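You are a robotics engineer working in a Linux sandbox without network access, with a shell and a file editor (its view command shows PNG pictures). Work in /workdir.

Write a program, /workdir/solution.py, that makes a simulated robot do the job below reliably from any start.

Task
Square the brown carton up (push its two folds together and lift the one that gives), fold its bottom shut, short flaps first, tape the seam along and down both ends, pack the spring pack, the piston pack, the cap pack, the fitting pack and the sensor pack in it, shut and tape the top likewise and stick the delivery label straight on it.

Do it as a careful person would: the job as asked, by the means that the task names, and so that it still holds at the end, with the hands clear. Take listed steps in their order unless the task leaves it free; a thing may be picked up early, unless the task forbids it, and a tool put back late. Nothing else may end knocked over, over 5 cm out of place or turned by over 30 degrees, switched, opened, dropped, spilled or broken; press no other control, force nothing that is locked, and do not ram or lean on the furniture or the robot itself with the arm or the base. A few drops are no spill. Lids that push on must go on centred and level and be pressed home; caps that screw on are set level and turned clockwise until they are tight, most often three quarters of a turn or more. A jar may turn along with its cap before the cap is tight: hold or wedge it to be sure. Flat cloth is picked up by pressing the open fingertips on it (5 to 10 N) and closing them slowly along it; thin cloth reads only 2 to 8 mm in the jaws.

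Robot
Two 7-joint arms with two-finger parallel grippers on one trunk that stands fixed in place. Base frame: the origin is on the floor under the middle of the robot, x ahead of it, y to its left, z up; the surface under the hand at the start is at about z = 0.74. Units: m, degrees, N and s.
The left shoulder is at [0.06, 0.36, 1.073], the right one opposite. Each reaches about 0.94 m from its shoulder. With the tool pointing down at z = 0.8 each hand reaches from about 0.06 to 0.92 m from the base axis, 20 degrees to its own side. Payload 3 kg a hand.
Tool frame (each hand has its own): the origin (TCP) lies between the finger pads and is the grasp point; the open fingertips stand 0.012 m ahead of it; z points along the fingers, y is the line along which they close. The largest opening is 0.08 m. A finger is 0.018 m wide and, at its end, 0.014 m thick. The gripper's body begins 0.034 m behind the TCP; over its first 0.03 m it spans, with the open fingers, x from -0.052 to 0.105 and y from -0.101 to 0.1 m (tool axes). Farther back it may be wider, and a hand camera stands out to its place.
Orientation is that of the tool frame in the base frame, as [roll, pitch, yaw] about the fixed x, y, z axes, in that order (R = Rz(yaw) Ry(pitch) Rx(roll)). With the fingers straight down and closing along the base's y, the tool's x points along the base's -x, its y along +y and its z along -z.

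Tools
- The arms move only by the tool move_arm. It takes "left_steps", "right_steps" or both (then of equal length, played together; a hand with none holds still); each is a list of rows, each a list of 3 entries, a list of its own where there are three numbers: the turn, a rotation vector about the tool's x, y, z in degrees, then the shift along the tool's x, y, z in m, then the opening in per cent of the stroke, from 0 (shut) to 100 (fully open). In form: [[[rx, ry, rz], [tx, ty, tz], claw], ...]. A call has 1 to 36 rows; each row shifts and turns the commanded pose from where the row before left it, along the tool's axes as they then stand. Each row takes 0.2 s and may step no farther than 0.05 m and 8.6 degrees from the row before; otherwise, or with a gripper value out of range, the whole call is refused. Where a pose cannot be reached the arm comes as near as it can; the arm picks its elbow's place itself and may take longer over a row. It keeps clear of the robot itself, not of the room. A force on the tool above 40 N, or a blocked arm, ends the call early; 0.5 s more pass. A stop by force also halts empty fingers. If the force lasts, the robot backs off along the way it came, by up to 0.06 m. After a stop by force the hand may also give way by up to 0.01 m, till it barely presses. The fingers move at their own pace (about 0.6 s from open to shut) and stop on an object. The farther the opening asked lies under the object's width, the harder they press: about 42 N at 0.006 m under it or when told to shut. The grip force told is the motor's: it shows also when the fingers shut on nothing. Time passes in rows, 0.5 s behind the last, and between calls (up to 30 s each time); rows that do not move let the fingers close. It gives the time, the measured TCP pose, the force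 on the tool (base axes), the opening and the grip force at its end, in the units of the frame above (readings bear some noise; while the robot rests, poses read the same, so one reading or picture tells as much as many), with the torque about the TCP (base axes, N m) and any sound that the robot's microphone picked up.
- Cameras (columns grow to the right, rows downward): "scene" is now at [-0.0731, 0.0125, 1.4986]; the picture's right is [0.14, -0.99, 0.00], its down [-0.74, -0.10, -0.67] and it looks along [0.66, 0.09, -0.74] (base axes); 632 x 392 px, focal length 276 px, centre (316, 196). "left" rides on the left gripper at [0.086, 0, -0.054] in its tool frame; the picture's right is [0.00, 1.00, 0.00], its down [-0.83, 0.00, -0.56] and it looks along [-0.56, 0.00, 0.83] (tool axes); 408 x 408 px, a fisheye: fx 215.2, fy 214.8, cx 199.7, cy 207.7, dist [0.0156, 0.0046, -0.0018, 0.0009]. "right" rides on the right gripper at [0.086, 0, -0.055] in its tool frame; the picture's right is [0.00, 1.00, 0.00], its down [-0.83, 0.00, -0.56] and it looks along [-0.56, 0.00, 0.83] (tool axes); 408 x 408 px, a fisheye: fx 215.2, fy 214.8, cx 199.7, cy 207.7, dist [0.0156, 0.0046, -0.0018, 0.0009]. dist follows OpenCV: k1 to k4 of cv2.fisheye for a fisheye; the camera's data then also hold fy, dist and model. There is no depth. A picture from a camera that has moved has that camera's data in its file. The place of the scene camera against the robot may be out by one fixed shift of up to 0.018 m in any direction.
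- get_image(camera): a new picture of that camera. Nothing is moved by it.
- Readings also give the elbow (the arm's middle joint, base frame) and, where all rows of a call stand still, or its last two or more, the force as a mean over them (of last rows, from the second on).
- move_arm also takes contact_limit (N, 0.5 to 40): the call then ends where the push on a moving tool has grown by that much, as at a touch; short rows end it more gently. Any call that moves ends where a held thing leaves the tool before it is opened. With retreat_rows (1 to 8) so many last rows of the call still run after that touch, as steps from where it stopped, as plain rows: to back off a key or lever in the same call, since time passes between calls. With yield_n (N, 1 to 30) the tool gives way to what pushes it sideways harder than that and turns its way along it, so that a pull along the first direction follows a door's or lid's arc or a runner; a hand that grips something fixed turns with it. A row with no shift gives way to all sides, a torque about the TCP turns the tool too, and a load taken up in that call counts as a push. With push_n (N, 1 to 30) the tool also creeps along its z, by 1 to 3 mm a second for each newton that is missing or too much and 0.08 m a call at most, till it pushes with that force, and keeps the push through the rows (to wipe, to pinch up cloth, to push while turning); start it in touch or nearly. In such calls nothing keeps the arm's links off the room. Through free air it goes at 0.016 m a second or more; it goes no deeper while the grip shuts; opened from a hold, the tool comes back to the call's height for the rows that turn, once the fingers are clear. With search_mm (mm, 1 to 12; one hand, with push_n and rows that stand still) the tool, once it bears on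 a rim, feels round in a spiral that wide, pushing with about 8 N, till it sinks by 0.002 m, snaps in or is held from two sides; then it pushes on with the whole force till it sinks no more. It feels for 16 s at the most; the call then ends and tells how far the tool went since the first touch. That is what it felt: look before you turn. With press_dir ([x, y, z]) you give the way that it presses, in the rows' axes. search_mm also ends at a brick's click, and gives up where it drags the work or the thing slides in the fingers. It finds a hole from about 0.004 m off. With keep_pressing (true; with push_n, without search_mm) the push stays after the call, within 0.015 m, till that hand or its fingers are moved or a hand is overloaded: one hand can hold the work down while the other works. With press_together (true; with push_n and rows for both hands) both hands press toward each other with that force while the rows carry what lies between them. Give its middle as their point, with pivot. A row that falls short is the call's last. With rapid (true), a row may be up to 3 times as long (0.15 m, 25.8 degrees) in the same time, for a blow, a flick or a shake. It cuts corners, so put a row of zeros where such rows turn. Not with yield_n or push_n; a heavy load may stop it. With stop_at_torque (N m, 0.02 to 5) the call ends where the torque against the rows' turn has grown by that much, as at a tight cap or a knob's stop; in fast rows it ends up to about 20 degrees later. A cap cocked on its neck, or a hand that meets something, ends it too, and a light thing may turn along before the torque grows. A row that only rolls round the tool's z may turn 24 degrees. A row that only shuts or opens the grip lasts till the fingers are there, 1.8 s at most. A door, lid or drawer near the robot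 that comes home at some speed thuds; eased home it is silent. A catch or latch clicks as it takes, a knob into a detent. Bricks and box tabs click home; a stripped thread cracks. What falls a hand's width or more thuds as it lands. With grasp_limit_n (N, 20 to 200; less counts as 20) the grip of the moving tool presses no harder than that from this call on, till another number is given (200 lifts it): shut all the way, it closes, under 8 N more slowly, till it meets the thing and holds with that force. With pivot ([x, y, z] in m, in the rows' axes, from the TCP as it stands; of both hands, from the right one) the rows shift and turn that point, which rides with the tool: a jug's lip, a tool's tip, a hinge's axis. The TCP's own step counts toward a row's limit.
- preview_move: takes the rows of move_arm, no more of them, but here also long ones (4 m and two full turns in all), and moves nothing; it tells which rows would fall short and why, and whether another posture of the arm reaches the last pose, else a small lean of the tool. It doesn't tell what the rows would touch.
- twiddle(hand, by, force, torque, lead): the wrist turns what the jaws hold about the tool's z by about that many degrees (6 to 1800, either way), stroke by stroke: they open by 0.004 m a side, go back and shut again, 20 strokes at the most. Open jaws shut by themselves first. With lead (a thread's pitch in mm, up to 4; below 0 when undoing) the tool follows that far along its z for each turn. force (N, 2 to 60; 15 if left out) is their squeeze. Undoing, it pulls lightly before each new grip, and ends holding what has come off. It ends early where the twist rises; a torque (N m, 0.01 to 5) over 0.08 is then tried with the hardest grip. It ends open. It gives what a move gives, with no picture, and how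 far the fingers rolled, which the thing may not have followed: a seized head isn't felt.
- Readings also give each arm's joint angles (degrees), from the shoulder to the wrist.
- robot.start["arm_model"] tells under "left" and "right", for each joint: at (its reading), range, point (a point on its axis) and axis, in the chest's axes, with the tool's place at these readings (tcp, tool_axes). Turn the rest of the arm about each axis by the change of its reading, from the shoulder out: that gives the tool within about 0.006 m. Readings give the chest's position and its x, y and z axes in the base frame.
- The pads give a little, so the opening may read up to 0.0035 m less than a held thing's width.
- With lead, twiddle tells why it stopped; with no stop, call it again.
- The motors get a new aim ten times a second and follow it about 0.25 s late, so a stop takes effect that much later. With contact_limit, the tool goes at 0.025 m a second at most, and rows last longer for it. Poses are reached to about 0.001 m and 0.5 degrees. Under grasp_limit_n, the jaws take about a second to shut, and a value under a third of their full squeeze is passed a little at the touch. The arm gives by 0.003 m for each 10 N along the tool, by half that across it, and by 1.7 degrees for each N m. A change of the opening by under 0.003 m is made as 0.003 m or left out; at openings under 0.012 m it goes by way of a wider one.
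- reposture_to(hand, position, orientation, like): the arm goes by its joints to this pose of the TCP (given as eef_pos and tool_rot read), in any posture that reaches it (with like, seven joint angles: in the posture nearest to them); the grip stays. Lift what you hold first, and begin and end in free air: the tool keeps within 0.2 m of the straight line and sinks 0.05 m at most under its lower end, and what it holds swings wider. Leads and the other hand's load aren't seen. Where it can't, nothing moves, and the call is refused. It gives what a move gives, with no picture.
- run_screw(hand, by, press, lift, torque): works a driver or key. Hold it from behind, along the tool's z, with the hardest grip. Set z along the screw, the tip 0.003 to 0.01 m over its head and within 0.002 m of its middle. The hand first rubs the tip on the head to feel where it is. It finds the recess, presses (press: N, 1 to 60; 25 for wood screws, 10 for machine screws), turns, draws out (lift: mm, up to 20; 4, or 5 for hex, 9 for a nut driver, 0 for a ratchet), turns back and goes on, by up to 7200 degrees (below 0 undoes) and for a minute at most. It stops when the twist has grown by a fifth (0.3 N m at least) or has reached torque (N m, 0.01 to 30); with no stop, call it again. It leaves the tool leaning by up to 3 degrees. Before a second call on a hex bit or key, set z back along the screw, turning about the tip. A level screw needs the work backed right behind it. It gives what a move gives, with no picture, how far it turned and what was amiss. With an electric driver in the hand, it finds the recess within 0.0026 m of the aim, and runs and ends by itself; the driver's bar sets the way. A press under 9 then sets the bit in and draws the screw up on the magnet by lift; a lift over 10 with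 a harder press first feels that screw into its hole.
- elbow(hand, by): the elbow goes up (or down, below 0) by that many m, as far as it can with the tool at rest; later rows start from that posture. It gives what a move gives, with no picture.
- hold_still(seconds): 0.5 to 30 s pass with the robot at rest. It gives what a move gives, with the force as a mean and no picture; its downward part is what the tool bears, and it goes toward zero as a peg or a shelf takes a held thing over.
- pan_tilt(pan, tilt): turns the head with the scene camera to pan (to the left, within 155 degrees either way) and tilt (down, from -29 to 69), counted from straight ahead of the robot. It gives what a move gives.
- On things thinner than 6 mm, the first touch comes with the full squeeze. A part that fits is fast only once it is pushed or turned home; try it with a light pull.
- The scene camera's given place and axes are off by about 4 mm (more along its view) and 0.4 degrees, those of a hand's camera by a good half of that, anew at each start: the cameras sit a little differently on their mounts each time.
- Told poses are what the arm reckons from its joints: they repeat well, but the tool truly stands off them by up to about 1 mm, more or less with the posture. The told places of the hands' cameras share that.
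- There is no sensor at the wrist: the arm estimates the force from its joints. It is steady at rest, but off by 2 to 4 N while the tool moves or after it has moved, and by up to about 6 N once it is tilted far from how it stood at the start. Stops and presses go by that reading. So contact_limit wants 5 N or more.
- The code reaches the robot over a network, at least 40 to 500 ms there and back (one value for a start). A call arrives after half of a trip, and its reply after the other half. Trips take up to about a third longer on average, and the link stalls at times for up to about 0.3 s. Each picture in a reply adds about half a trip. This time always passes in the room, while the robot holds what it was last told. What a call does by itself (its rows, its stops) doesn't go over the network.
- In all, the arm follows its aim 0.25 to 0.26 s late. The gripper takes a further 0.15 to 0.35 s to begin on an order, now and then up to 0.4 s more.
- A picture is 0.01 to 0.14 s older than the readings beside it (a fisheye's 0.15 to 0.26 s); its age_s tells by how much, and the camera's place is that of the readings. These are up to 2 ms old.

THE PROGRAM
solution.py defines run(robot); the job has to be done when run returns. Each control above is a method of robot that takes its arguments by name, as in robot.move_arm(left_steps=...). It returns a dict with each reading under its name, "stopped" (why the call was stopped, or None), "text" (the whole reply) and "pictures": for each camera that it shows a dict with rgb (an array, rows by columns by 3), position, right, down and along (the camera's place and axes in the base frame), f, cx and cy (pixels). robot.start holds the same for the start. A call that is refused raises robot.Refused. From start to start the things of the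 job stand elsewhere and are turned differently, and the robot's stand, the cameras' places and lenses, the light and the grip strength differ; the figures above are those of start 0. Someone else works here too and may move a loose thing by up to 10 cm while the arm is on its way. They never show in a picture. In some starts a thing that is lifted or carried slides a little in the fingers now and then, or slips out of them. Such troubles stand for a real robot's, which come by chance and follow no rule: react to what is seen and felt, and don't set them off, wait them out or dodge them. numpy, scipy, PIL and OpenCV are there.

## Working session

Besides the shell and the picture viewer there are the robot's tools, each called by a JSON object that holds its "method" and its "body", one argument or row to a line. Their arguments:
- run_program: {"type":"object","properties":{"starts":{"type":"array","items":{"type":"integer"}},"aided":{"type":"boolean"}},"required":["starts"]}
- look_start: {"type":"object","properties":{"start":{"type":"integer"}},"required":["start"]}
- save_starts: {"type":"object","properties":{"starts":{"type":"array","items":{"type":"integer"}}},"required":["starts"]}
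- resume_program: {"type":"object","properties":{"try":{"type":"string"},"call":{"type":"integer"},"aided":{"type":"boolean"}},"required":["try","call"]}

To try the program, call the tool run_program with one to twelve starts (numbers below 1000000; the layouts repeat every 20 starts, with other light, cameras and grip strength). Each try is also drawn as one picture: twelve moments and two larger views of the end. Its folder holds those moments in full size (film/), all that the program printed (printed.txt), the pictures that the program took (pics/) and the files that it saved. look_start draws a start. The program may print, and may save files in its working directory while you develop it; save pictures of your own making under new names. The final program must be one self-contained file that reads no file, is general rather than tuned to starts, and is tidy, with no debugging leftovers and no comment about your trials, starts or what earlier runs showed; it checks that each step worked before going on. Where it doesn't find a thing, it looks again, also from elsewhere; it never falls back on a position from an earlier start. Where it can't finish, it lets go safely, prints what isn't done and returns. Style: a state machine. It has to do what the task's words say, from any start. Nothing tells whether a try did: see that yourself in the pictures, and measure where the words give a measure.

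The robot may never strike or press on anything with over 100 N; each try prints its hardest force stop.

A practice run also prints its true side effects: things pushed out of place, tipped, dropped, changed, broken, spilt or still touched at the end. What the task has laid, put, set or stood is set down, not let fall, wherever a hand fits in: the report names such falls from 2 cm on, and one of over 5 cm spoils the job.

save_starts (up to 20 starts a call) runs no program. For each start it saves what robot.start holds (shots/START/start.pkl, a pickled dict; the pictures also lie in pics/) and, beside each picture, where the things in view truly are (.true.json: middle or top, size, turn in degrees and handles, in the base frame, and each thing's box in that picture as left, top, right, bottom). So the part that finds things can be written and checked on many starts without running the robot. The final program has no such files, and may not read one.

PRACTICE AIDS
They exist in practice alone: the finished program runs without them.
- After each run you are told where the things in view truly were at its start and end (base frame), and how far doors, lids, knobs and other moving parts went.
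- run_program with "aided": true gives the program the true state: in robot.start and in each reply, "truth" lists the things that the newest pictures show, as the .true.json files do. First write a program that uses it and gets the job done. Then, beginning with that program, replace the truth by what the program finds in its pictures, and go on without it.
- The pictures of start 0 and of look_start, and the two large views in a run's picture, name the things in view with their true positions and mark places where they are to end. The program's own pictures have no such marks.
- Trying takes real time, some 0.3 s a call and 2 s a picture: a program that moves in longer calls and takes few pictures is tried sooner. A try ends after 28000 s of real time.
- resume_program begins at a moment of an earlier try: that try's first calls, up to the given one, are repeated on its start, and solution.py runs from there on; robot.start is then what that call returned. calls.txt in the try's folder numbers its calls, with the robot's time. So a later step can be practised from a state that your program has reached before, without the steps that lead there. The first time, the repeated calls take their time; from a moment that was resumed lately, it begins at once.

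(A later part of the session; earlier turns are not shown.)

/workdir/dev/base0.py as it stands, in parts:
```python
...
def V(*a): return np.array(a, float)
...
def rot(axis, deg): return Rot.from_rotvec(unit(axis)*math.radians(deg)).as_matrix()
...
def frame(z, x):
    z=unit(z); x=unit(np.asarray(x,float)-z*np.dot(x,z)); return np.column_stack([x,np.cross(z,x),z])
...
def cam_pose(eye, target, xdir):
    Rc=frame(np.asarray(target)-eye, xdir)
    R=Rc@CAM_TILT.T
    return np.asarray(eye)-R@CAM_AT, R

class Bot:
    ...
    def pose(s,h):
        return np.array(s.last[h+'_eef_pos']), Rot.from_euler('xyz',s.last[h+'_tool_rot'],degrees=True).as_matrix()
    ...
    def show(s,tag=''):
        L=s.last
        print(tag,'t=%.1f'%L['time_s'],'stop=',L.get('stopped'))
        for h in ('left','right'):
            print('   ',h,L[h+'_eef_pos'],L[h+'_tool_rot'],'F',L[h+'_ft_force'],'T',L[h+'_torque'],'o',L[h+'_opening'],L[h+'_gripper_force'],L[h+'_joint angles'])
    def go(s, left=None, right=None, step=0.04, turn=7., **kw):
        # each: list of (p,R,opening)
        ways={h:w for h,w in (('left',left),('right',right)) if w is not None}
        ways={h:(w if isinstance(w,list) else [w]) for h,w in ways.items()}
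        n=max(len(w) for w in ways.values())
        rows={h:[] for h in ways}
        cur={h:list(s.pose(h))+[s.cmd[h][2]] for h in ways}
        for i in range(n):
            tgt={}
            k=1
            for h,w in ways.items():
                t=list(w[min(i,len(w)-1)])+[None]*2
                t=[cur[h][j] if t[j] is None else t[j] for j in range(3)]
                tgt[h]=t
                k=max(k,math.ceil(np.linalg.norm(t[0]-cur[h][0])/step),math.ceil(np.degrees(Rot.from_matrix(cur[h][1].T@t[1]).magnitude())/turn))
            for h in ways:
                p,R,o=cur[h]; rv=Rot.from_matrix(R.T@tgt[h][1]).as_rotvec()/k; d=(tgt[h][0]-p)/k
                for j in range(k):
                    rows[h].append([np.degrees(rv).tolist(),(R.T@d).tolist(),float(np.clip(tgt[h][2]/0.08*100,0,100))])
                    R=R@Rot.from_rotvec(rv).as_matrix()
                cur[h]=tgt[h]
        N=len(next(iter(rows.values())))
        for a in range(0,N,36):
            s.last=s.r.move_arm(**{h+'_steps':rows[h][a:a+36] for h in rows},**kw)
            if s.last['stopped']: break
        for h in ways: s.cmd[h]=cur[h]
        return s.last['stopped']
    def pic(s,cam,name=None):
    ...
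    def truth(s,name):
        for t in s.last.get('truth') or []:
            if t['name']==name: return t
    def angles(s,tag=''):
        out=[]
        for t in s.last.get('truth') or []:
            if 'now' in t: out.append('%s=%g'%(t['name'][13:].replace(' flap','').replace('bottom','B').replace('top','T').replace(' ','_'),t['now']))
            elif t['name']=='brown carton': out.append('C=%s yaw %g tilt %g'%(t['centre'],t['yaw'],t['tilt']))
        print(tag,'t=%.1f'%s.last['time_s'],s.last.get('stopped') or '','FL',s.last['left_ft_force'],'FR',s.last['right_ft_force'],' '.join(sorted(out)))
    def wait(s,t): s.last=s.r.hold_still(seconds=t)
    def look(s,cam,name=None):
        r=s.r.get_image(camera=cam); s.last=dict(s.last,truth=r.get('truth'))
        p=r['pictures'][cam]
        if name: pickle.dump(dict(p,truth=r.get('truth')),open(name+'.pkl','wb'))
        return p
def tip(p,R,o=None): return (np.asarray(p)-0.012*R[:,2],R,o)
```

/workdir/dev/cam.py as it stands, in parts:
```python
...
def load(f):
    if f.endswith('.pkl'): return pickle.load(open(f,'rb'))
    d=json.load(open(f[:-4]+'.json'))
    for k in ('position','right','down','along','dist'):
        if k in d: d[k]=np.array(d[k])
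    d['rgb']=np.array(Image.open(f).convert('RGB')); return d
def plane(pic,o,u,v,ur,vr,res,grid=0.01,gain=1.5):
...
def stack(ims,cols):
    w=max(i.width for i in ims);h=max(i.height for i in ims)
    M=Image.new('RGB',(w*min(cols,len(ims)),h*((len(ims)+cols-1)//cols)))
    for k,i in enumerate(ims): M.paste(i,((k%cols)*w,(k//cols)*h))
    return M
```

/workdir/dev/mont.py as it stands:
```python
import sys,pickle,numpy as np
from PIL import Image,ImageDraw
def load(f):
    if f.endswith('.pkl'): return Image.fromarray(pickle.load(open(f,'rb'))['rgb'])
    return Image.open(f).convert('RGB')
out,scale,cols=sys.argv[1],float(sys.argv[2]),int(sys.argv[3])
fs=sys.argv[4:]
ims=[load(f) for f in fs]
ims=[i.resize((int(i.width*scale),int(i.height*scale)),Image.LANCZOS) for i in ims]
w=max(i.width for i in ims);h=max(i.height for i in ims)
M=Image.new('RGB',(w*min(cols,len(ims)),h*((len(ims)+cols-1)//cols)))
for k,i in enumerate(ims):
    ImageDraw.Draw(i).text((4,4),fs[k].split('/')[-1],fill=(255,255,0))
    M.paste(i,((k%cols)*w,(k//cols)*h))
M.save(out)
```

```bash
cd /workdir; R=$(ls -d runs/* | tail -1); python3 dev/mont.py v/a.png 1.4 3 $R/s?.pkl $R/[lr]?.pkl; cat $R/printed.txt | cut -c1-330
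```

```text
above t=3.2  FL [1.6, 1.1, 0.3] FR [0.1, -1.0, 1.5] C=[0.536, -0.172, 0.742] yaw -85 tilt 0 back_B=0 back_T=0 back_wall=178 front_T=0 left_B=0 left_T=0 left_wall=2
down t=5.2 stopped in row 6 (right hand): the force on the tool passed its limit at 40 N (the readings are from after the stop); the commanded pose is now the measured one FL [1.2, 1.1, 0.0] FR [0.2, -1.8, 2.3] C=[0.536, -0.172, 0.742] yaw -85 tilt 0 back_B=0 back_wall=178 front_B=0 front_T=0 left_B=0 left_T=0 left_wall=2
 t=5.2 stop= stopped in row 6 (right hand): the force on the tool passed its limit at 40 N (the readings are from after the stop); the commanded pose is now the measured one
    left [0.5234, -0.0352, 0.7624] [-179.9, 17.2, 95.2] F [1.2, 1.1, 0.0] T [0.04, 0.31, -0.2] o 0.0451 0.0 [17.6, 40.6, 20.7, 119.7, 1.7, 10.9, -54.0]
    right [0.5618, -0.4718, 0.76] [179.8, 0.0, 95.2] F [0.2, -1.8, 2.3] T [0.03, -0.13, 0.1] o 0.0451 0.1 [-6.4, 29.9, -5.0, 132.2, 8.1, 18.0, 66.5]
touch t=8.6  FL [1.1, 1.5, -0.4] FR [0.0, -1.5, 0.3] C=[0.535, -0.153, 0.742] yaw -85 tilt 0 back_B=0 back_T=0 back_wall=178 front_B=0 front_T=0 left_B=0 left_T=0 left_wall=2
 t=8.6 stop= None
    left [0.5234, -0.035, 0.7623] [-179.9, 17.2, 95.2] F [1.1, 1.5, -0.4] T [-0.29, 0.15, -0.25] o 0.0451 0.0 [17.6, 40.6, 20.7, 119.7, 1.7, 10.9, -54.0]
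    right [0.559, -0.4404, 0.7544] [-179.5, 0.0, 95.1] F [0.0, -1.5, 0.3] T [-0.05, -0.15, 0.14] o 0.0451 0.1 [-2.7, 30.1, -5.2, 133.1, 8.2, 17.6, 69.9]
time_s: 8.6
left_eef_pos: [0.5234, -0.035, 0.7623]
left_tool_rot: [-179.9, 17.2, 95.2]
left_ft_force: [1.1, 1.5, -0.4]
left_torque: [-0.29, 0.15, -0.25]
left_opening: 0.0451
left_gripper_force: 0.0
left_joint angles: [17.6, 40.6, 20.7, 119.7, 1.7, 10.9, -54.0]
left_elbow: [0.3031, 0.2518, 1.2629]
right_eef_pos: [0.559, -0.4404, 0.7544]
right_tool_rot: [-179.5, 0.0, 95.1]
right_ft_force: [0.0, -1.5, 0.3]
right_torque: [-0.05, -0.15, 0.14]
right_opening: 0.0451
right_gripper_force: 0.1
right_joint angles: [-2.7, 30.1, -5.2, 133.1, 8.2, 17.6, 69.9]
right_elbow: [0.2891, -0.3781, 1.3049]
right joints allow a turn about the tool's z of: [90.0, -330.0]
chest position: [0.0, -0.0001, 1.0729]
chest axes: [[1.0, 0.0, 0.0], [0.0, 1.0, 0.0], [0.0, 0.0, 1.0]]
head pan, tilt: [5.5, 47.0]
stops so far: 1, the hardest at 40 N
lift 6 t=9.8  FL [0.9, 1.5, 0.1] FR [3.0, -0.4, -0.6] C=[0.535, -0.152, 0.742] yaw -85 tilt 0 back_B=0 back_T=0 back_wall=178 front_B=0 front_T=0 left_B=0 left_T=0 left_wall=2
lift 14 t=11.2  FL [0.8, 1.6, 0.2] FR [1.2, 0.5, -1.1] C=[0.535, -0.152, 0.742] yaw -85 tilt 0 back_B=0 back_T=0 back_wall=178 front_B=0 front_T=0 left_B=0 left_T=0 left_wall=2
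lift 30 t=13.5  FL [0.1, 1.9, -0.1] FR [0.7, -1.4, -1.0] C=[0.535, -0.152, 0.742] yaw -85 tilt 0 back_B=0 back_T=0 back_wall=178 front_B=0 front_T=0 left_B=0 left_T=0 left_wall=2
lift 50 t=16.1  FL [0.1, 1.9, 0.0] FR [0.6, 0.2, 0.5] C=[0.535, -0.152, 0.742] yaw -85 tilt 0 back_B=0 back_T=0 back_wall=178 front_B=0 front_T=0 left_B=0 left_T=0 left_wall=2
lift 70 t=18.8  FL [0.8, 2.2, 0.3] FR [0.5, -0.9, 0.3] C=[0.535, -0.152, 0.742] yaw -85 tilt 0 back_B=0 back_T=0 back_wall=178 front_B=0 front_T=0 left_B=0 left_T=0 left_wall=2
lift 80 t=20.4  FL [0.7, 2.2, 0.4] FR [2.0, -2.4, -0.2] C=[0.535, -0.152, 0.742] yaw -85 tilt 0 back_B=0 back_T=0 back_wall=178 front_B=0 front_T=0 left_B=0 left_T=0 left_wall=2
lift 88 t=21.8  FL [0.7, 2.2, 0.4] FR [1.6, -2.6, -0.5] C=[0.535, -0.152, 0.742] yaw -85 tilt 0 back_B=0 back_T=0 back_wall=178 front_B=0 front_T=0 left_B=0 left_T=0 left_wall=2
 t=21.8 stop= None
    left [0.5234, -0.0351, 0.7623] [-179.9, 17.2, 95.2] F [0.7, 2.2, 0.4] T [-0.24, 0.17, -0.07] o 0.0451 0.0 [17.6, 40.6, 20.7, 119.7, 1.7, 10.9, -54.0]
    right [0.5456, -0.2872, 0.9141] [179.7, -0.3, 95.3] F [1.6, -2.6, -0.5] T [0.12, 0.02, 0.11] o 0.0451 0.1 [11.9, 4.7, -3.4, 139.0, 0.9, 36.0, 92.5]
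back 2 t=23.0  FL [0.4, 1.8, -0.9] FR [2.0, 0.4, 0.3] C=[0.535, -0.152, 0.742] yaw -85 tilt 0 back_B=0 back_T=0 back_wall=178 front_B=0 front_T=0 left_B=0 left_T=0 left_wall=2
back 5 t=23.8  FL [1.2, 1.3, 1.1] FR [0.5, 0.3, 0.4] C=[0.535, -0.152, 0.742] yaw -85 tilt 0 back_B=0 back_T=0 back_wall=178 front_B=0 front_T=0 left_B=0 left_T=0 left_wall=2
back 10 t=24.8  FL [1.6, 2.1, 1.2] FR [1.8, -1.3, 0.1] C=[0.535, -0.152, 0.742] yaw -85 tilt 0 back_B=0 back_T=0 back_wall=178 front_B=0 front_T=0 left_B=0 left_T=0 left_wall=2
back 15 t=25.8  FL [1.3, 1.5, -0.4] FR [1.3, -0.3, 0.8] C=[0.535, -0.152, 0.742] yaw -85 tilt 0 back_B=0 back_T=0 back_wall=178 front_B=0 front_T=0 left_B=0 left_T=0 left_wall=2
```

View /workdir/v/a.png

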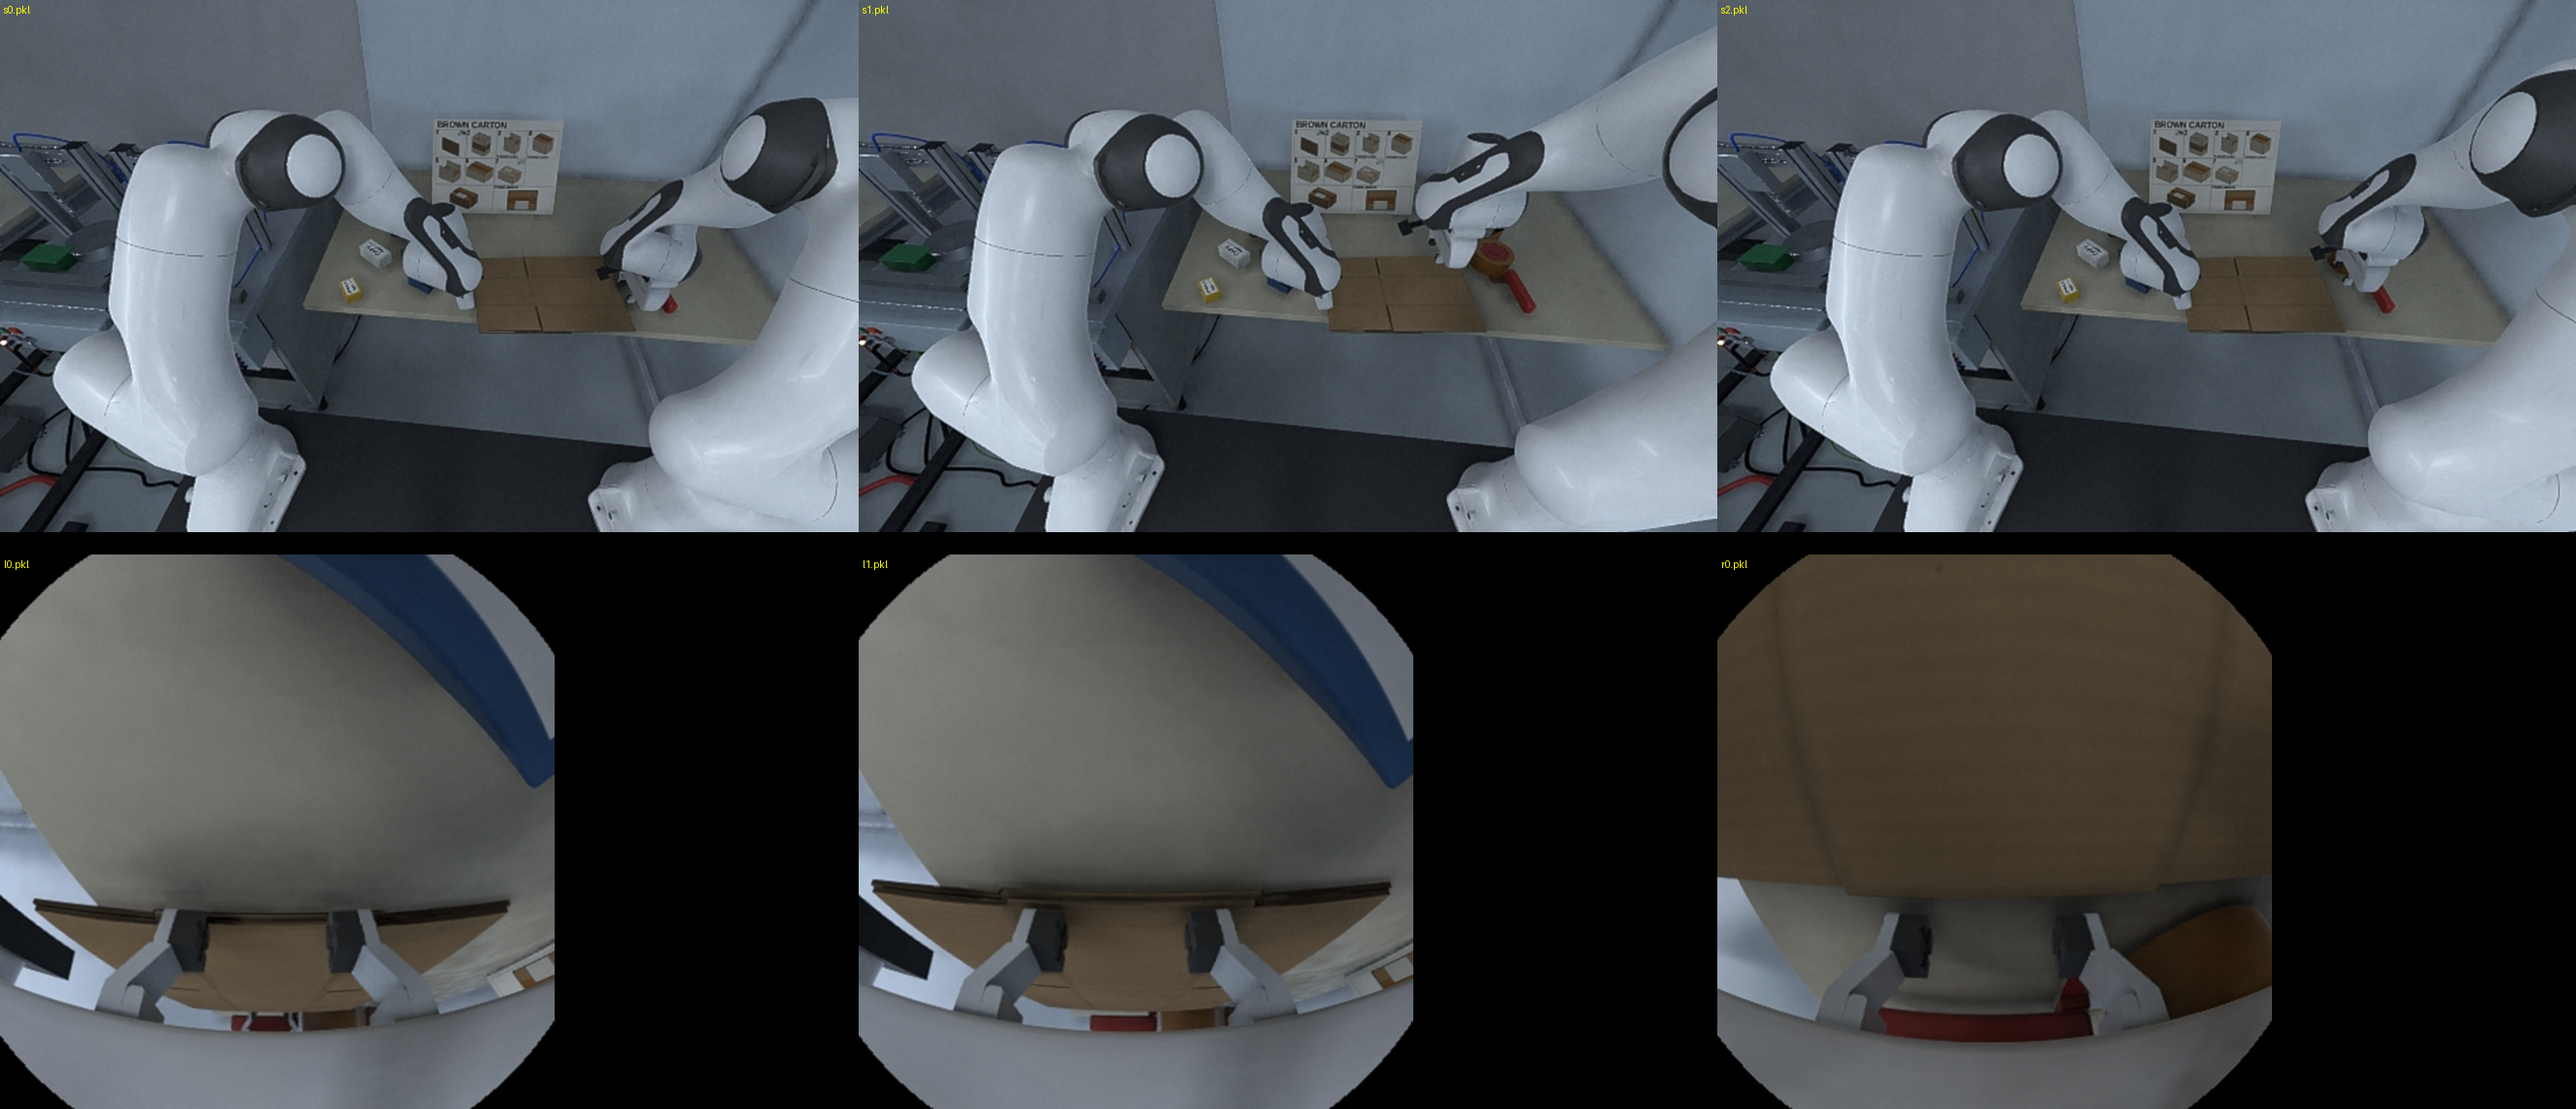

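```bash
cd /workdir/dev && cat >> base0.py <<'EOF'
import builtins,time
_log=open('log.txt','w')
def print(*a):
    builtins.print(*a,file=_log); _log.flush()
EOF
cat > ex2.py <<'EOF'
def run(robot):
    b=Bot(robot); t0=time.time()
    g=V(0.5,-0.1,1.0)
    b.go(right=(g,frame(-Z,-X),0.08),left=cam_pose(g+V(0,0.33,0.06),g+V(0,0,0.06),-Z)); b.show(); b.look('left','h0')
    b.go(right=(g,frame(-Z,Y),0.08)); b.show(); b.look('left','h1')
    b.go(right=(g,frame(-Z,Y),0.0),left=cam_pose(g+V(0,0.26,0.0),g+V(0,0,0.02),-Z)); b.wait(1); b.show(); b.look('left','h2')
    b.go(right=(g,frame(-Z,-X),0.0),left=cam_pose(g+V(0,0.26,0.0),g+V(0,0,0.02),-Z)); b.wait(1); b.show(); b.look('left','h3')
    print('real',time.time()-t0)
    c=V(0.536,-0.172,0.74); a=V(math.cos(math.radians(-85)),math.sin(math.radians(-85)),0); bb=np.cross(Z,a)
    RL=frame(-Z*math.cos(0.3)+a*math.sin(0.3),-a); RR=frame(-Z,-a)
    b.go(left=tip(c-a*0.2+0.2*Z,RL,0.045),right=tip(c+a*0.08+0.1*Z,RR,0.045)); b.look('scene'); b.angles('above')
    b.go(right=tip(c+a*0.08+0.015*Z,RR)); b.go(right=tip(c+a*0.08+0.0*Z,RR),step=0.003,contact_limit=6); b.angles('press'); b.show()
    p=b.pose('right')[0]
    b.go(right=(p-0.025*a+0.02*bb,RR),step=0.01); b.angles('drag'); b.show()
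    b.go(right=(p-0.025*a+0.02*bb+0.1*Z,RR))
    t=b.truth('brown carton'); c=V(*t['centre'][:2],0.74)
    L=c-a*(0.12+0.014); H=c+0.12*a
    b.go(left=tip(L+0.12*Z,RL,0.045),right=tip(H+a*0.175+0.12*Z,RR,0.045)); b.angles('above')
    b.go(left=tip(L+0.0045*Z,RL),right=tip(H+a*0.175+0.004*Z,RR),step=0.02); b.angles('down'); b.show()
    b.go(right=tip(H+a*0.15+0.004*Z,RR),step=0.003,contact_limit=7); b.angles('touch'); b.show()
    b.look('left','l0')
    p0=b.pose('right')[0]
    def at(t): 
        t=math.radians(t); return (p0+a*0.16*(math.cos(t)-1)+Z*0.16*math.sin(t),RR)
    b.look('scene')
    for t0_,t1 in ((0,6),(6,14),(14,30),(30,50),(50,70),(70,80),(80,88)):
        b.go(right=[at(t) for t in np.arange(t0_+2,t1+1,2)]); b.angles('lift %d'%t1)
    b.look('scene','s1'); b.show()
    p=b.pose('right')[0]
    b.go(right=(p+a*0.02,RR)); b.angles('back 2')
    b.go(right=(p+a*0.05-0.01*Z,RR)); b.angles('back 5')
    b.go(right=(p+a*0.1-0.03*Z,RR)); b.angles('back 10')
    b.go(right=(p+a*0.15-0.08*Z,RR)); b.angles('back 15')
    b.look('scene','s2')
    print('real',time.time()-t0)
EOF
cat base0.py ex2.py > ../solution.py; cat > ../last <<'EOF'
#!/bin/bash
ls -d /workdir/runs/* | tail -${1:-1}
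EOF
chmod +x ../last
```

```text
(no output)
```

{"method": "run_program", "body": {
  "starts": [13],
  "aided": true
}}

```text
start 13: the program ran to its end; ended at 49 s after 34 calls; force stops 0; side effects: none; picture: runs/005_start13/film.png
truly, at the start (base frame, m): brown carton middle [0.536, -0.172, 0.742], turned -85.0 degrees; spring pack middle [0.488, 0.286, 0.756], turned 34.0 degrees; brown carton inside top [0.492, -0.176, 0.823], turned -85.0 degrees; piston pack middle [0.543, 0.091, 0.755], turned 63.0 degrees; cap pack middle [0.629, 0.245, 0.761], turned 54.0 degrees; fitting pack middle [0.634, 0.141, 0.755], turned 30.0 degrees; sensor pack middle [0.735, 0.003, 0.758], turned -82.0 degrees; delivery label middle [0.75, 0.157, 0.815], turned -95.0 degrees; brown carton left wall middle [0.532, -0.132, 0.748], turned to 2.0 degrees (shut 90.0, open 0.0); brown carton left bottom flap middle [0.445, -0.141, 0.748], turned to 0.0 degrees (shut 90.0, open 0.0); brown carton front bottom flap middle [0.445, -0.181, 0.742], turned to 0.0 degrees (shut 90.0, open 0.0); brown carton left top flap middle [0.62, -0.124, 0.748], turned to 0.0 degrees (shut 90.0, open 0.0); brown carton back wall middle [0.552, -0.331, 0.751], turned to 178.0 degrees (shut 90.0, open 0.0); brown carton back bottom flap middle [0.461, -0.34, 0.751], turned to 0.0 degrees (shut 90.0, open 0.0); brown carton front top flap middle [0.627, -0.163, 0.742], turned to 0.0 degrees (shut 90.0, open 0.0); label feeder middle [0.775, 0.155, 0.777], turned -95.0 degrees
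truly, at the end (base frame, m): brown carton middle [0.537, -0.164, 0.742], turned -85.0 degrees; spring pack middle [0.488, 0.286, 0.756], turned 34.0 degrees; brown carton inside top [0.493, -0.168, 0.823], turned -85.0 degrees; piston pack middle [0.543, 0.091, 0.755], turned 63.0 degrees; cap pack middle [0.629, 0.245, 0.761], turned 54.0 degrees; fitting pack middle [0.634, 0.141, 0.755], turned 30.0 degrees; sensor pack middle [0.735, 0.003, 0.758], turned -82.0 degrees; brown carton left wall middle [0.534, -0.124, 0.748], turned to 2.0 degrees (shut 90.0, open 0.0); brown carton left top flap middle [0.621, -0.116, 0.748], turned to 0.0 degrees (shut 90.0, open 0.0); brown carton left bottom flap middle [0.447, -0.132, 0.748], turned to 0.0 degrees (shut 90.0, open 0.0); red tape gun middle [0.644, -0.53, 0.769], turned 5.0 degrees; brown carton back wall middle [0.552, -0.324, 0.751], turned to 178.0 degrees (shut 90.0, open 0.0); brown carton front top flap middle [0.628, -0.156, 0.742], turned to 0.0 degrees (shut 90.0, open 0.0); brown carton front bottom flap middle [0.446, -0.173, 0.742], turned to 0.0 degrees (shut 90.0, open 0.0); brown carton back bottom flap middle [0.461, -0.332, 0.751], turned to 0.0 degrees (shut 90.0, open 0.0); brown carton back top flap middle [0.643, -0.315, 0.751], turned to 0.0 degrees (shut 90.0, open 0.0)
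truly, parts that move: brown carton left wall turns from 90 (shut) to 0 (open) degrees: 2 at the start, 2 to 2 on the way, 2 at the end; brown carton left bottom flap turns from 90 (shut) to 0 (open) degrees: 0 at the start, 0 to 0 on the way, 0 at the end; brown carton front bottom flap turns from 90 (shut) to 0 (open) degrees: 0 at the start, 0 to 0 on the way, 0 at the end; brown carton left top flap turns from 90 (shut) to 0 (open) degrees: 0 at the start, 0 to 0 on the way, 0 at the end; brown carton back wall turns from 90 (shut) to 0 (open) degrees: 178 at the start, 178 to 178 on the way, 178 at the end; brown carton back bottom flap turns from 90 (shut) to 0 (open) degrees: 0 at the start, 0 to 0 on the way, 0 at the end; brown carton front top flap turns from 90 (shut) to 0 (open) degrees: 0 at the start, 0 to 0 on the way, 0 at the end; brown carton back top flap turns from 90 (shut) to 0 (open) degrees: 0 at the start, 0 to 0 on the way, 0 at the end
```

```bash
cd /workdir; R=$(./last); python3 dev/mont.py v/a.png 1.4 3 $R/s?.pkl $R/[lr]?.pkl; cat $R/log.txt | cut -c1-230
```

```text
 t=3.6 stop= None
    left [0.4996, 0.1369, 1.1009] [179.7, 55.4, 89.6] F [0.7, -0.1, 1.0] T [0.24, 0.4, -0.17] o 0.08 0.0 [27.6, -14.4, -14.9, 138.8, 62.3, 59.6, -113.7]
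    right [0.4991, -0.0992, 0.9992] [-179.9, 0.0, -180.0] F [-1.1, -1.0, 1.5] T [-0.05, -0.2, 0.07] o 0.08 0.2 [18.0, -1.2, 12.7, 131.3, 0.3, 49.9, 30.6]
 t=8.8 stop= None
    left [0.5001, 0.1373, 1.1009] [179.7, 55.9, 89.7] F [0.9, 1.2, 0.5] T [-0.05, 0.41, -0.04] o 0.08 0.0 [27.6, -14.3, -15.1, 138.9, 62.8, 59.8, -114.1]
    right [0.5008, -0.1003, 1.0005] [179.9, -0.2, 90.0] F [0.5, -2.2, -0.3] T [0.11, 0.09, 0.15] o 0.08 0.1 [-61.1, -35.7, 85.6, 128.5, 41.5, 61.8, 90.9]
 t=12.3 stop= None
    left [0.4991, 0.071, 1.047] [-179.1, 60.0, 90.9] F [2.0, 1.9, 1.1] T [0.15, 0.41, -0.24] o 0.08 0.1 [32.3, -5.3, -11.9, 138.3, 78.0, 55.1, -123.5]
    right [0.4995, -0.0997, 0.9998] [-179.7, -0.2, 90.2] F [0.5, 0.5, 1.1] T [-0.16, -0.09, 0.15] o 0.0 14.8 [-61.2, -35.5, 85.7, 128.4, 41.3, 62.2, 90.9]
 t=17.3 stop= None
    left [0.5008, 0.0699, 1.0483] [179.9, 60.0, 90.0] F [2.2, 1.4, 2.2] T [0.41, 0.43, -0.28] o 0.08 0.0 [32.3, -5.2, -11.8, 138.1, 78.1, 54.9, -123.8]
    right [0.4996, -0.0999, 1.0] [-179.9, 0.0, 179.7] F [1.4, -0.4, 0.4] T [-0.18, 0.15, 0.16] o 0.0 14.3 [-55.3, -13.3, 84.4, 130.8, 16.8, 51.8, 18.6]
real 28.540257930755615
above t=20.9  FL [1.3, 1.9, 0.3] FR [0.5, 1.7, -0.3] C=[0.536, -0.172, 0.742] yaw -85 tilt 0 back_B=0 back_T=0 back_wall=178 front_B=0 front_T=0 left_B=0 left_T=0 left_wall=2
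press t=23.5 stopped in row 3 (right hand): the force on the tool changed by as much as was asked; the commanded pose now lies on the row's line, as far along as the tool got FL [0.9, 0.6, 0.1] FR [0.6, 0.8, 1.4] C=[0.536, -0.172,
 t=23.5 stop= stopped in row 3 (right hand): the force on the tool changed by as much as was asked; the commanded pose now lies on the row's line, as far along as the tool got
    left [0.5181, 0.0304, 0.9514] [179.5, 17.2, 94.7] F [0.9, 0.6, 0.1] T [0.08, 0.3, -0.23] o 0.0451 0.0 [40.2, 8.3, -6.0, 130.3, 26.2, 32.7, -72.0]
    right [0.543, -0.2519, 0.7651] [179.9, 0.0, 95.2] F [0.6, 0.8, 1.4] T [-0.43, 0.08, 0.1] o 0.0448 0.0 [-110.2, -44.8, 129.7, 130.5, 65.5, 36.5, 53.6]
drag t=24.9  FL [0.8, 0.7, 0.1] FR [1.0, -2.1, -0.6] C=[0.537, -0.171, 0.742] yaw -85 tilt 0 back_B=0 back_T=0 back_wall=178 front_B=0 front_T=0 left_B=0 left_T=0 left_wall=2
 t=24.9 stop= None
    left [0.5181, 0.0304, 0.9514] [179.5, 17.2, 94.7] F [0.8, 0.7, 0.1] T [0.06, 0.29, -0.21] o 0.0451 0.0 [40.2, 8.3, -6.0, 130.4, 26.2, 32.7, -72.0]
    right [0.5605, -0.2254, 0.7652] [180.0, 0.1, 94.7] F [1.0, -2.1, -0.6] T [0.08, -0.03, 0.12] o 0.0448 0.0 [-109.6, -47.1, 129.7, 126.2, 64.1, 38.7, 58.3]
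above t=27.9  FL [0.6, 0.5, 0.2] FR [1.2, 0.7, 0.4] C=[0.537, -0.171, 0.742] yaw -85 tilt 0 back_B=0 back_T=0 back_wall=178 front_T=0 left_B=0 left_T=0 left_wall=2
down t=29.7  FL [0.0, 0.6, 0.3] FR [1.1, 1.0, 4.3] C=[0.537, -0.171, 0.742] yaw -85 tilt 0 back_B=0 back_T=0 back_wall=178 front_T=0 left_B=0 left_T=0 left_wall=2
 t=29.7 stop= None
    left [0.5257, -0.0343, 0.7557] [179.8, 17.3, 95.1] F [0.0, 0.6, 0.3] T [0.0, 0.05, -0.23] o 0.0451 0.1 [36.0, 39.3, 5.6, 116.9, 36.8, 14.2, -79.9]
    right [0.5636, -0.4654, 0.7571] [179.3, -0.1, 94.9] F [1.1, 1.0, 4.3] T [-0.27, -0.31, 0.2] o 0.0448 0.1 [-137.8, -46.9, 131.7, 126.6, 65.8, 36.8, 29.7]
touch t=31.9 stopped in row 8 (right hand): the force on the tool changed by as much as was asked; the commanded pose now lies on the row's line, as far along as the tool got FL [0.6, 0.8, 2.9] FR [1.8, 0.1, 0.3] C=[0.537, -0.163,
 t=31.9 stop= stopped in row 8 (right hand): the force on the tool changed by as much as was asked; the commanded pose now lies on the row's line, as far along as the tool got
    left [0.5263, -0.0329, 0.7566] [179.9, 17.3, 95.1] F [0.6, 0.8, 2.9] T [0.09, 0.15, -0.2] o 0.0451 0.8 [35.8, 39.2, 5.6, 117.0, 36.8, 14.3, -80.0]
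    right [0.5613, -0.4517, 0.7553] [-179.7, -0.1, 95.0] F [1.8, 0.1, 0.3] T [-0.1, 0.18, 0.06] o 0.0448 0.0 [-135.8, -47.2, 131.4, 127.0, 65.2, 37.3, 31.6]
lift 6 t=33.5  FL [0.5, 0.4, 4.3] FR [1.9, -0.1, -0.7] C=[0.537, -0.163, 0.742] yaw -85 tilt 0 back_B=0 back_T=0 back_wall=178 front_T=0 left_B=0 left_T=0 left_wall=2
lift 14 t=34.9  FL [0.4, 0.3, 3.8] FR [0.5, -0.6, -0.9] C=[0.537, -0.163, 0.742] yaw -85 tilt 0 back_B=0 back_wall=178 front_B=0 front_T=0 left_B=0 left_T=0 left_wall=2
lift 30 t=37.1  FL [0.3, 0.1, 3.9] FR [1.4, -0.4, 0.2] C=[0.537, -0.163, 0.742] yaw -85 tilt 0 back_B=0 back_wall=178 front_B=0 front_T=0 left_B=0 left_T=0 left_wall=2
lift 50 t=39.7  FL [0.5, 0.3, 3.9] FR [0.6, -1.6, 0.7] C=[0.537, -0.163, 0.742] yaw -85 tilt 0 back_B=0 back_T=0 back_wall=178 front_B=0 front_T=0 left_B=0 left_T=0 left_wall=2
lift 70 t=42.3  FL [0.5, 0.5, 3.7] FR [2.0, -0.7, -0.6] C=[0.537, -0.163, 0.742] yaw -85 tilt 0 back_B=0 back_T=0 back_wall=178 front_B=0 front_T=0 left_B=0 left_T=0 left_wall=2
lift 80 t=44.0  FL [0.5, 0.4, 4.1] FR [0.7, -0.8, -0.6] C=[0.537, -0.163, 0.742] yaw -85 tilt 0 back_B=0 back_T=0 back_wall=178 front_B=0 front_T=0 left_B=0 left_T=0 left_wall=2
lift 88 t=45.4  FL [0.4, 0.8, 3.9] FR [0.7, -1.5, -0.3] C=[0.537, -0.163, 0.742] yaw -85 tilt 0 back_B=0 back_T=0 back_wall=178 front_B=0 front_T=0 left_B=0 left_T=0 left_wall=2
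 t=45.4 stop= None
    left [0.5261, -0.0325, 0.7563] [179.9, 17.3, 95.2] F [0.4, 0.8, 3.9] T [0.09, 0.16, -0.15] o 0.0448 0.1 [35.7, 39.2, 5.7, 117.1, 36.8, 14.3, -80.1]
    right [0.5479, -0.2978, 0.9146] [-179.6, 0.4, 95.4] F [0.7, -1.5, -0.3] T [-0.02, 0.12, 0.1] o 0.0448 0.0 [-91.9, -31.7, 99.7, 135.5, 43.5, 48.2, 61.5]
back 2 t=46.4  FL [0.0, 2.1, 5.4] FR [1.3, 1.0, 0.2] C=[0.538, -0.163, 0.742] yaw -85 tilt 0 back_B=0 back_T=0 back_wall=178 front_B=0 front_T=0 left_B=0 left_T=0 left_wall=2
back 5 t=47.2  FL [1.1, 1.3, -0.5] FR [0.9, 0.2, -1.0] C=[0.537, -0.164, 0.742] yaw -85 tilt 0 back_B=0 back_T=0 back_wall=178 front_B=0 front_T=0 left_B=0 left_T=0 left_wall=2
back 10 t=48.2  FL [1.3, 0.4, 0.0] FR [0.6, 0.2, 1.2] C=[0.537, -0.164, 0.742] yaw -85 tilt 0 back_B=0 back_T=0 back_wall=178 front_B=0 front_T=0 left_B=0 left_T=0 left_wall=2
back 15 t=49.2  FL [1.9, 1.1, 0.9] FR [-0.9, 0.1, 0.7] C=[0.537, -0.164, 0.742] yaw -85 tilt 0 back_B=0 back_wall=178 front_B=0 front_T=0 left_B=0 left_T=0 left_wall=2
real 84.90492749214172
```

```bash
cd /workdir/dev; python3 -c "
from cam import *
R='../runs/005_start13/'
g=np.array([0.4996,-0.0998,1.0])
ims=[]
for f in ('h0','h1','h3','h2'):
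    ims.append(plane(load(R+f+'.pkl'),g,[-1,0,0],[0,0,1],(-0.14,0.14),(-0.03,0.25 if f in('h0','h1') else 0.12),0.0004,gain=1.3))
stack(ims,2).crop((0,0,1400,1080)).save('../v/a.png')
"
```

```text
(no output)
```

View /workdir/v/a.png

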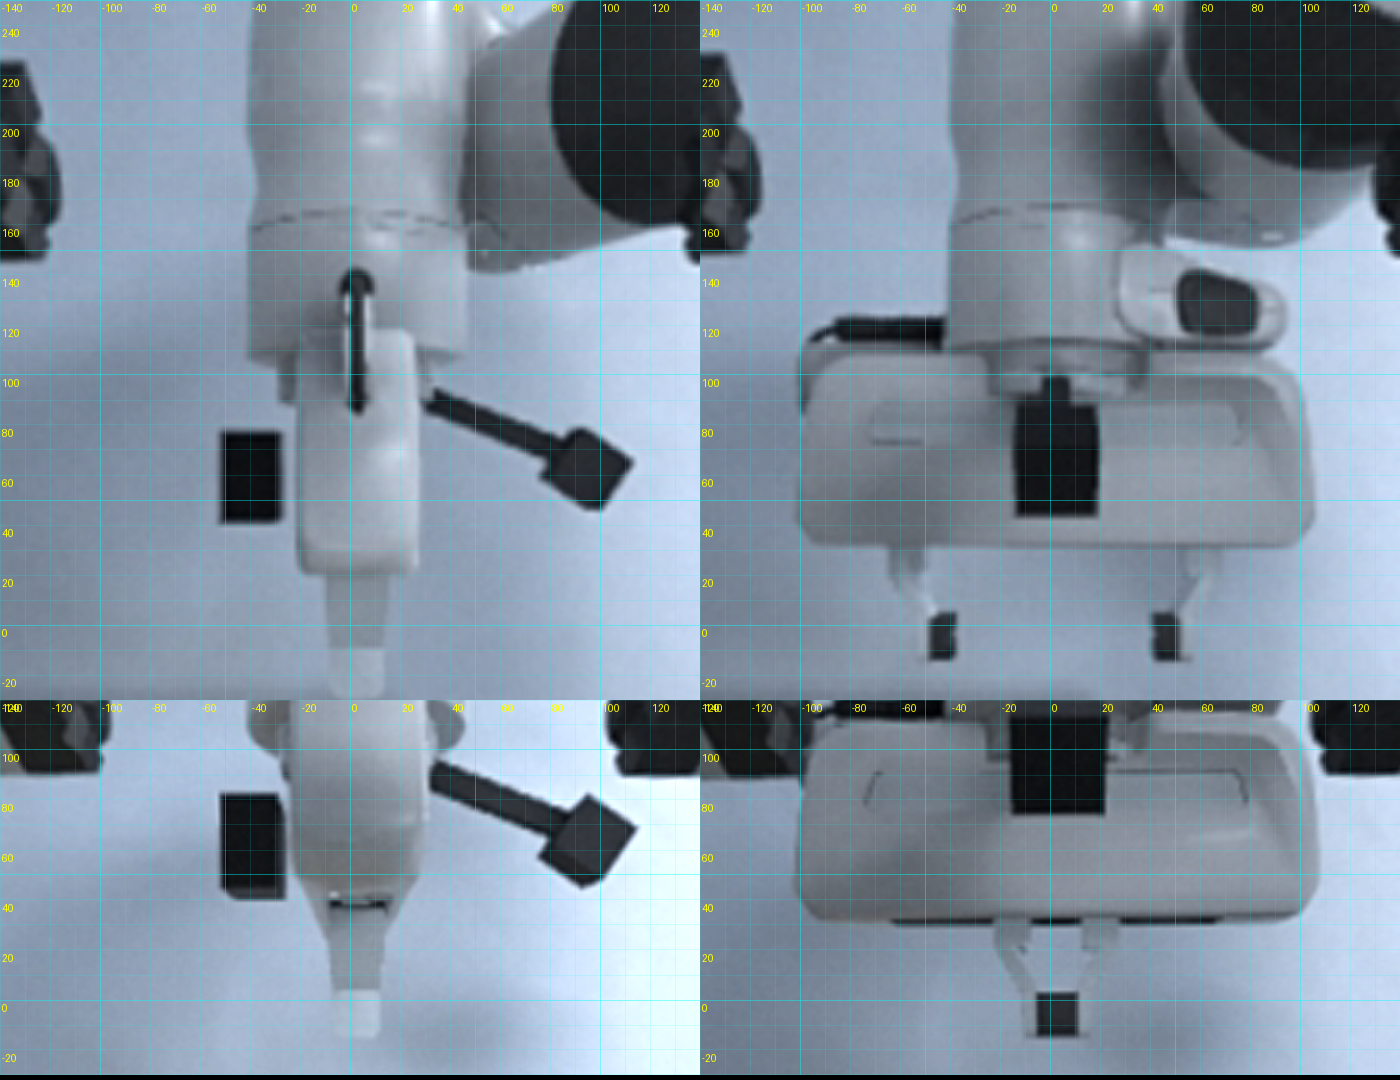

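```bash
cd /workdir
cd dev && python3 - <<'EOF'
s=open('base0.py').read()
s=s.replace("cur={h:list(s.pose(h))+[s.cmd[h][2]] for h in ways}","cur={h:list(s.cmd[h]) for h in ways}")
s=s.replace("""        for h in ways: s.cmd[h]=cur[h]
""","""        for h in ways:
            s.cmd[h]=cur[h]
            if s.last['stopped'] or kw.get('push_n') or kw.get('yield_n'): s.cmd[h]=list(s.pose(h))+[cur[h][2]]
""")
s=s.replace("s.last.get('stopped') or '','FL'","(s.last.get('stopped') or '')[:60],'FL'")
open('base0.py','w').write(s)
EOF
cat > ex2.py <<'EOF'
def run(robot):
    b=Bot(robot); t0=time.time()
    c=V(0.536,-0.172,0.74); a=V(math.cos(math.radians(-85)),math.sin(math.radians(-85)),0); bb=np.cross(Z,a)
    RR=frame(-Z,-a)
    b.go(left=tip(c-a*0.2+0.2*Z,RR,0.045),right=tip(c+a*0.08+0.1*Z,RR,0.045)); b.look('scene'); b.angles('above')
    b.go(right=tip(c+a*0.08+0.018*Z,RR)); b.go(right=tip(c+a*0.08+0.0*Z,RR),step=0.003,contact_limit=6); b.angles('press')
    p=b.pose('right')[0]-0.003*Z
    b.go(right=(p,RR)); b.angles('pressed'); 
    b.go(right=(p-0.02*a+0.02*bb,RR),step=0.01); b.angles('drag'); b.show()
    b.go(right=(p-0.02*a+0.02*bb+0.1*Z,RR))
    t=b.truth('brown carton'); c=V(*t['centre'][:2],0.74)
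    L=c-a*(0.12+0.006); H=c+0.12*a
    def left(t):
        tl=np.clip(t-40,0,42); s=np.clip((t-55)/35,0,1)*0.035
        R=rot(bb,tl)@RR
        if R[:,2]@a<0: R=rot(bb,-tl)@RR
        r=math.radians(t)
        e=L+0.0015*Z+0.018*math.sin(math.radians(tl))*Z*(1-s/0.035)+s*(a*math.cos(r)+Z*math.sin(r))
        return (e-R@V(-0.009,0,0.012),R)
    b.go(left=(left(0)[0]+0.12*Z,RR),right=tip(H+a*0.178+0.12*Z,RR,0.045)); b.angles('above')
    b.go(left=left(0),right=tip(H+a*0.178+0.005*Z,RR),step=0.02); b.angles('down'); b.show()
    b.go(right=tip(H+a*0.15+0.005*Z,RR),step=0.003,contact_limit=7); b.angles('touch'); b.show()
    p0=b.pose('right')[0]-0.003*a
    def at(t): 
        t=math.radians(t-2); return (p0+a*0.16*(math.cos(t)-1)+Z*0.16*math.sin(t),RR)
    b.go(right=at(2)); b.angles('squeeze')
    for t0_,t1 in ((2,6),(6,14),(14,30),(30,50),(50,70),(70,80),(80,90)):
        ts=np.arange(t0_+2,t1+1,2)
        b.go(right=[at(t) for t in ts],left=[left(t) for t in ts]); b.angles('lift %d'%t1)
    b.look('scene','s1'); b.show()
    p=b.pose('right')[0]
    b.go(right=(p+a*0.02,RR)); b.angles('back 2')
    b.go(right=(p+a*0.05-0.01*Z,RR)); b.angles('back 5')
    b.go(right=(p+a*0.1-0.03*Z,RR)); b.angles('back 10')
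    b.go(right=(p+a*0.15-0.08*Z,RR)); b.angles('back 15')
    b.look('scene','s2')
    print('real',time.time()-t0)
EOF
cat base0.py ex2.py > ../solution.py
```

```text
(no output)
```

{"method": "run_program", "body": {
  "starts": [13],
  "aided": true
}}

```text
start 13: the program ran to its end; ended at 34 s after 24 calls; force stops 0; side effects: sp pistons is still touched; picture: runs/006_start13/film.png
truly, at the start (base frame, m): brown carton middle [0.536, -0.172, 0.742], turned -85.0 degrees; spring pack middle [0.488, 0.286, 0.756], turned 34.0 degrees; brown carton inside top [0.492, -0.176, 0.823], turned -85.0 degrees; piston pack middle [0.543, 0.091, 0.755], turned 63.0 degrees; cap pack middle [0.629, 0.245, 0.761], turned 54.0 degrees; fitting pack middle [0.634, 0.141, 0.755], turned 30.0 degrees; sensor pack middle [0.735, 0.003, 0.758], turned -82.0 degrees; delivery label middle [0.75, 0.157, 0.815], turned -95.0 degrees; brown carton left wall middle [0.532, -0.132, 0.748], turned to 2.0 degrees (shut 90.0, open 0.0); brown carton left bottom flap middle [0.445, -0.141, 0.748], turned to 0.0 degrees (shut 90.0, open 0.0); brown carton front bottom flap middle [0.445, -0.181, 0.742], turned to 0.0 degrees (shut 90.0, open 0.0); brown carton left top flap middle [0.62, -0.124, 0.748], turned to 0.0 degrees (shut 90.0, open 0.0); brown carton back wall middle [0.552, -0.331, 0.751], turned to 178.0 degrees (shut 90.0, open 0.0); brown carton back bottom flap middle [0.461, -0.34, 0.751], turned to 0.0 degrees (shut 90.0, open 0.0); brown carton front top flap middle [0.627, -0.163, 0.742], turned to 0.0 degrees (shut 90.0, open 0.0); label feeder middle [0.775, 0.155, 0.777], turned -95.0 degrees
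truly, at the end (base frame, m): brown carton middle [0.555, -0.145, 0.742], turned -85.0 degrees; spring pack middle [0.488, 0.286, 0.756], turned 34.0 degrees; brown carton inside top [0.511, -0.149, 0.823], turned -85.0 degrees; piston pack middle [0.544, 0.091, 0.755], turned 63.0 degrees; cap pack middle [0.629, 0.245, 0.761], turned 54.0 degrees; fitting pack middle [0.634, 0.141, 0.755], turned 30.0 degrees; sensor pack middle [0.735, 0.003, 0.758], turned -82.0 degrees; delivery label middle [0.75, 0.157, 0.815], turned -95.0 degrees; brown carton left wall middle [0.551, -0.105, 0.748], turned to 2.0 degrees (shut 90.0, open 0.0); brown carton left bottom flap middle [0.464, -0.113, 0.748], turned to 0.0 degrees (shut 90.0, open 0.0); brown carton left top flap middle [0.639, -0.098, 0.748], turned to 0.0 degrees (shut 90.0, open 0.0); brown carton back wall middle [0.569, -0.304, 0.751], turned to 178.0 degrees (shut 90.0, open 0.0); red tape gun middle [0.644, -0.528, 0.769], turned 5.0 degrees; brown carton front bottom flap middle [0.464, -0.153, 0.742], turned to 0.1 degrees (shut 90.0, open 0.0); brown carton front top flap middle [0.646, -0.137, 0.742], turned to 0.1 degrees (shut 90.0, open 0.0); brown carton back bottom flap middle [0.478, -0.312, 0.751], turned to 0.0 degrees (shut 90.0, open 0.0)
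truly, parts that move: brown carton left wall turns from 90 (shut) to 0 (open) degrees: 2 at the start, 2 to 2 on the way, 2 at the end; brown carton left bottom flap turns from 90 (shut) to 0 (open) degrees: 0 at the start, 0 to 0 on the way, 0 at the end; brown carton front bottom flap turns from 90 (shut) to 0 (open) degrees: 0 at the start, 0 to 0.1 on the way, 0.1 at the end; brown carton left top flap turns from 90 (shut) to 0 (open) degrees: 0 at the start, 0 to 0 on the way, 0 at the end; brown carton back wall turns from 90 (shut) to 0 (open) degrees: 178 at the start, 178 to 178 on the way, 178 at the end; brown carton back bottom flap turns from 90 (shut) to 0 (open) degrees: 0 at the start, 0 to 0 on the way, 0 at the end; brown carton front top flap turns from 90 (shut) to 0 (open) degrees: 0 at the start, 0 to 0.1 on the way, 0.1 at the end; brown carton back top flap turns from 90 (shut) to 0 (open) degrees: 0 at the start, 0 to 0 on the way, 0 at the end
```

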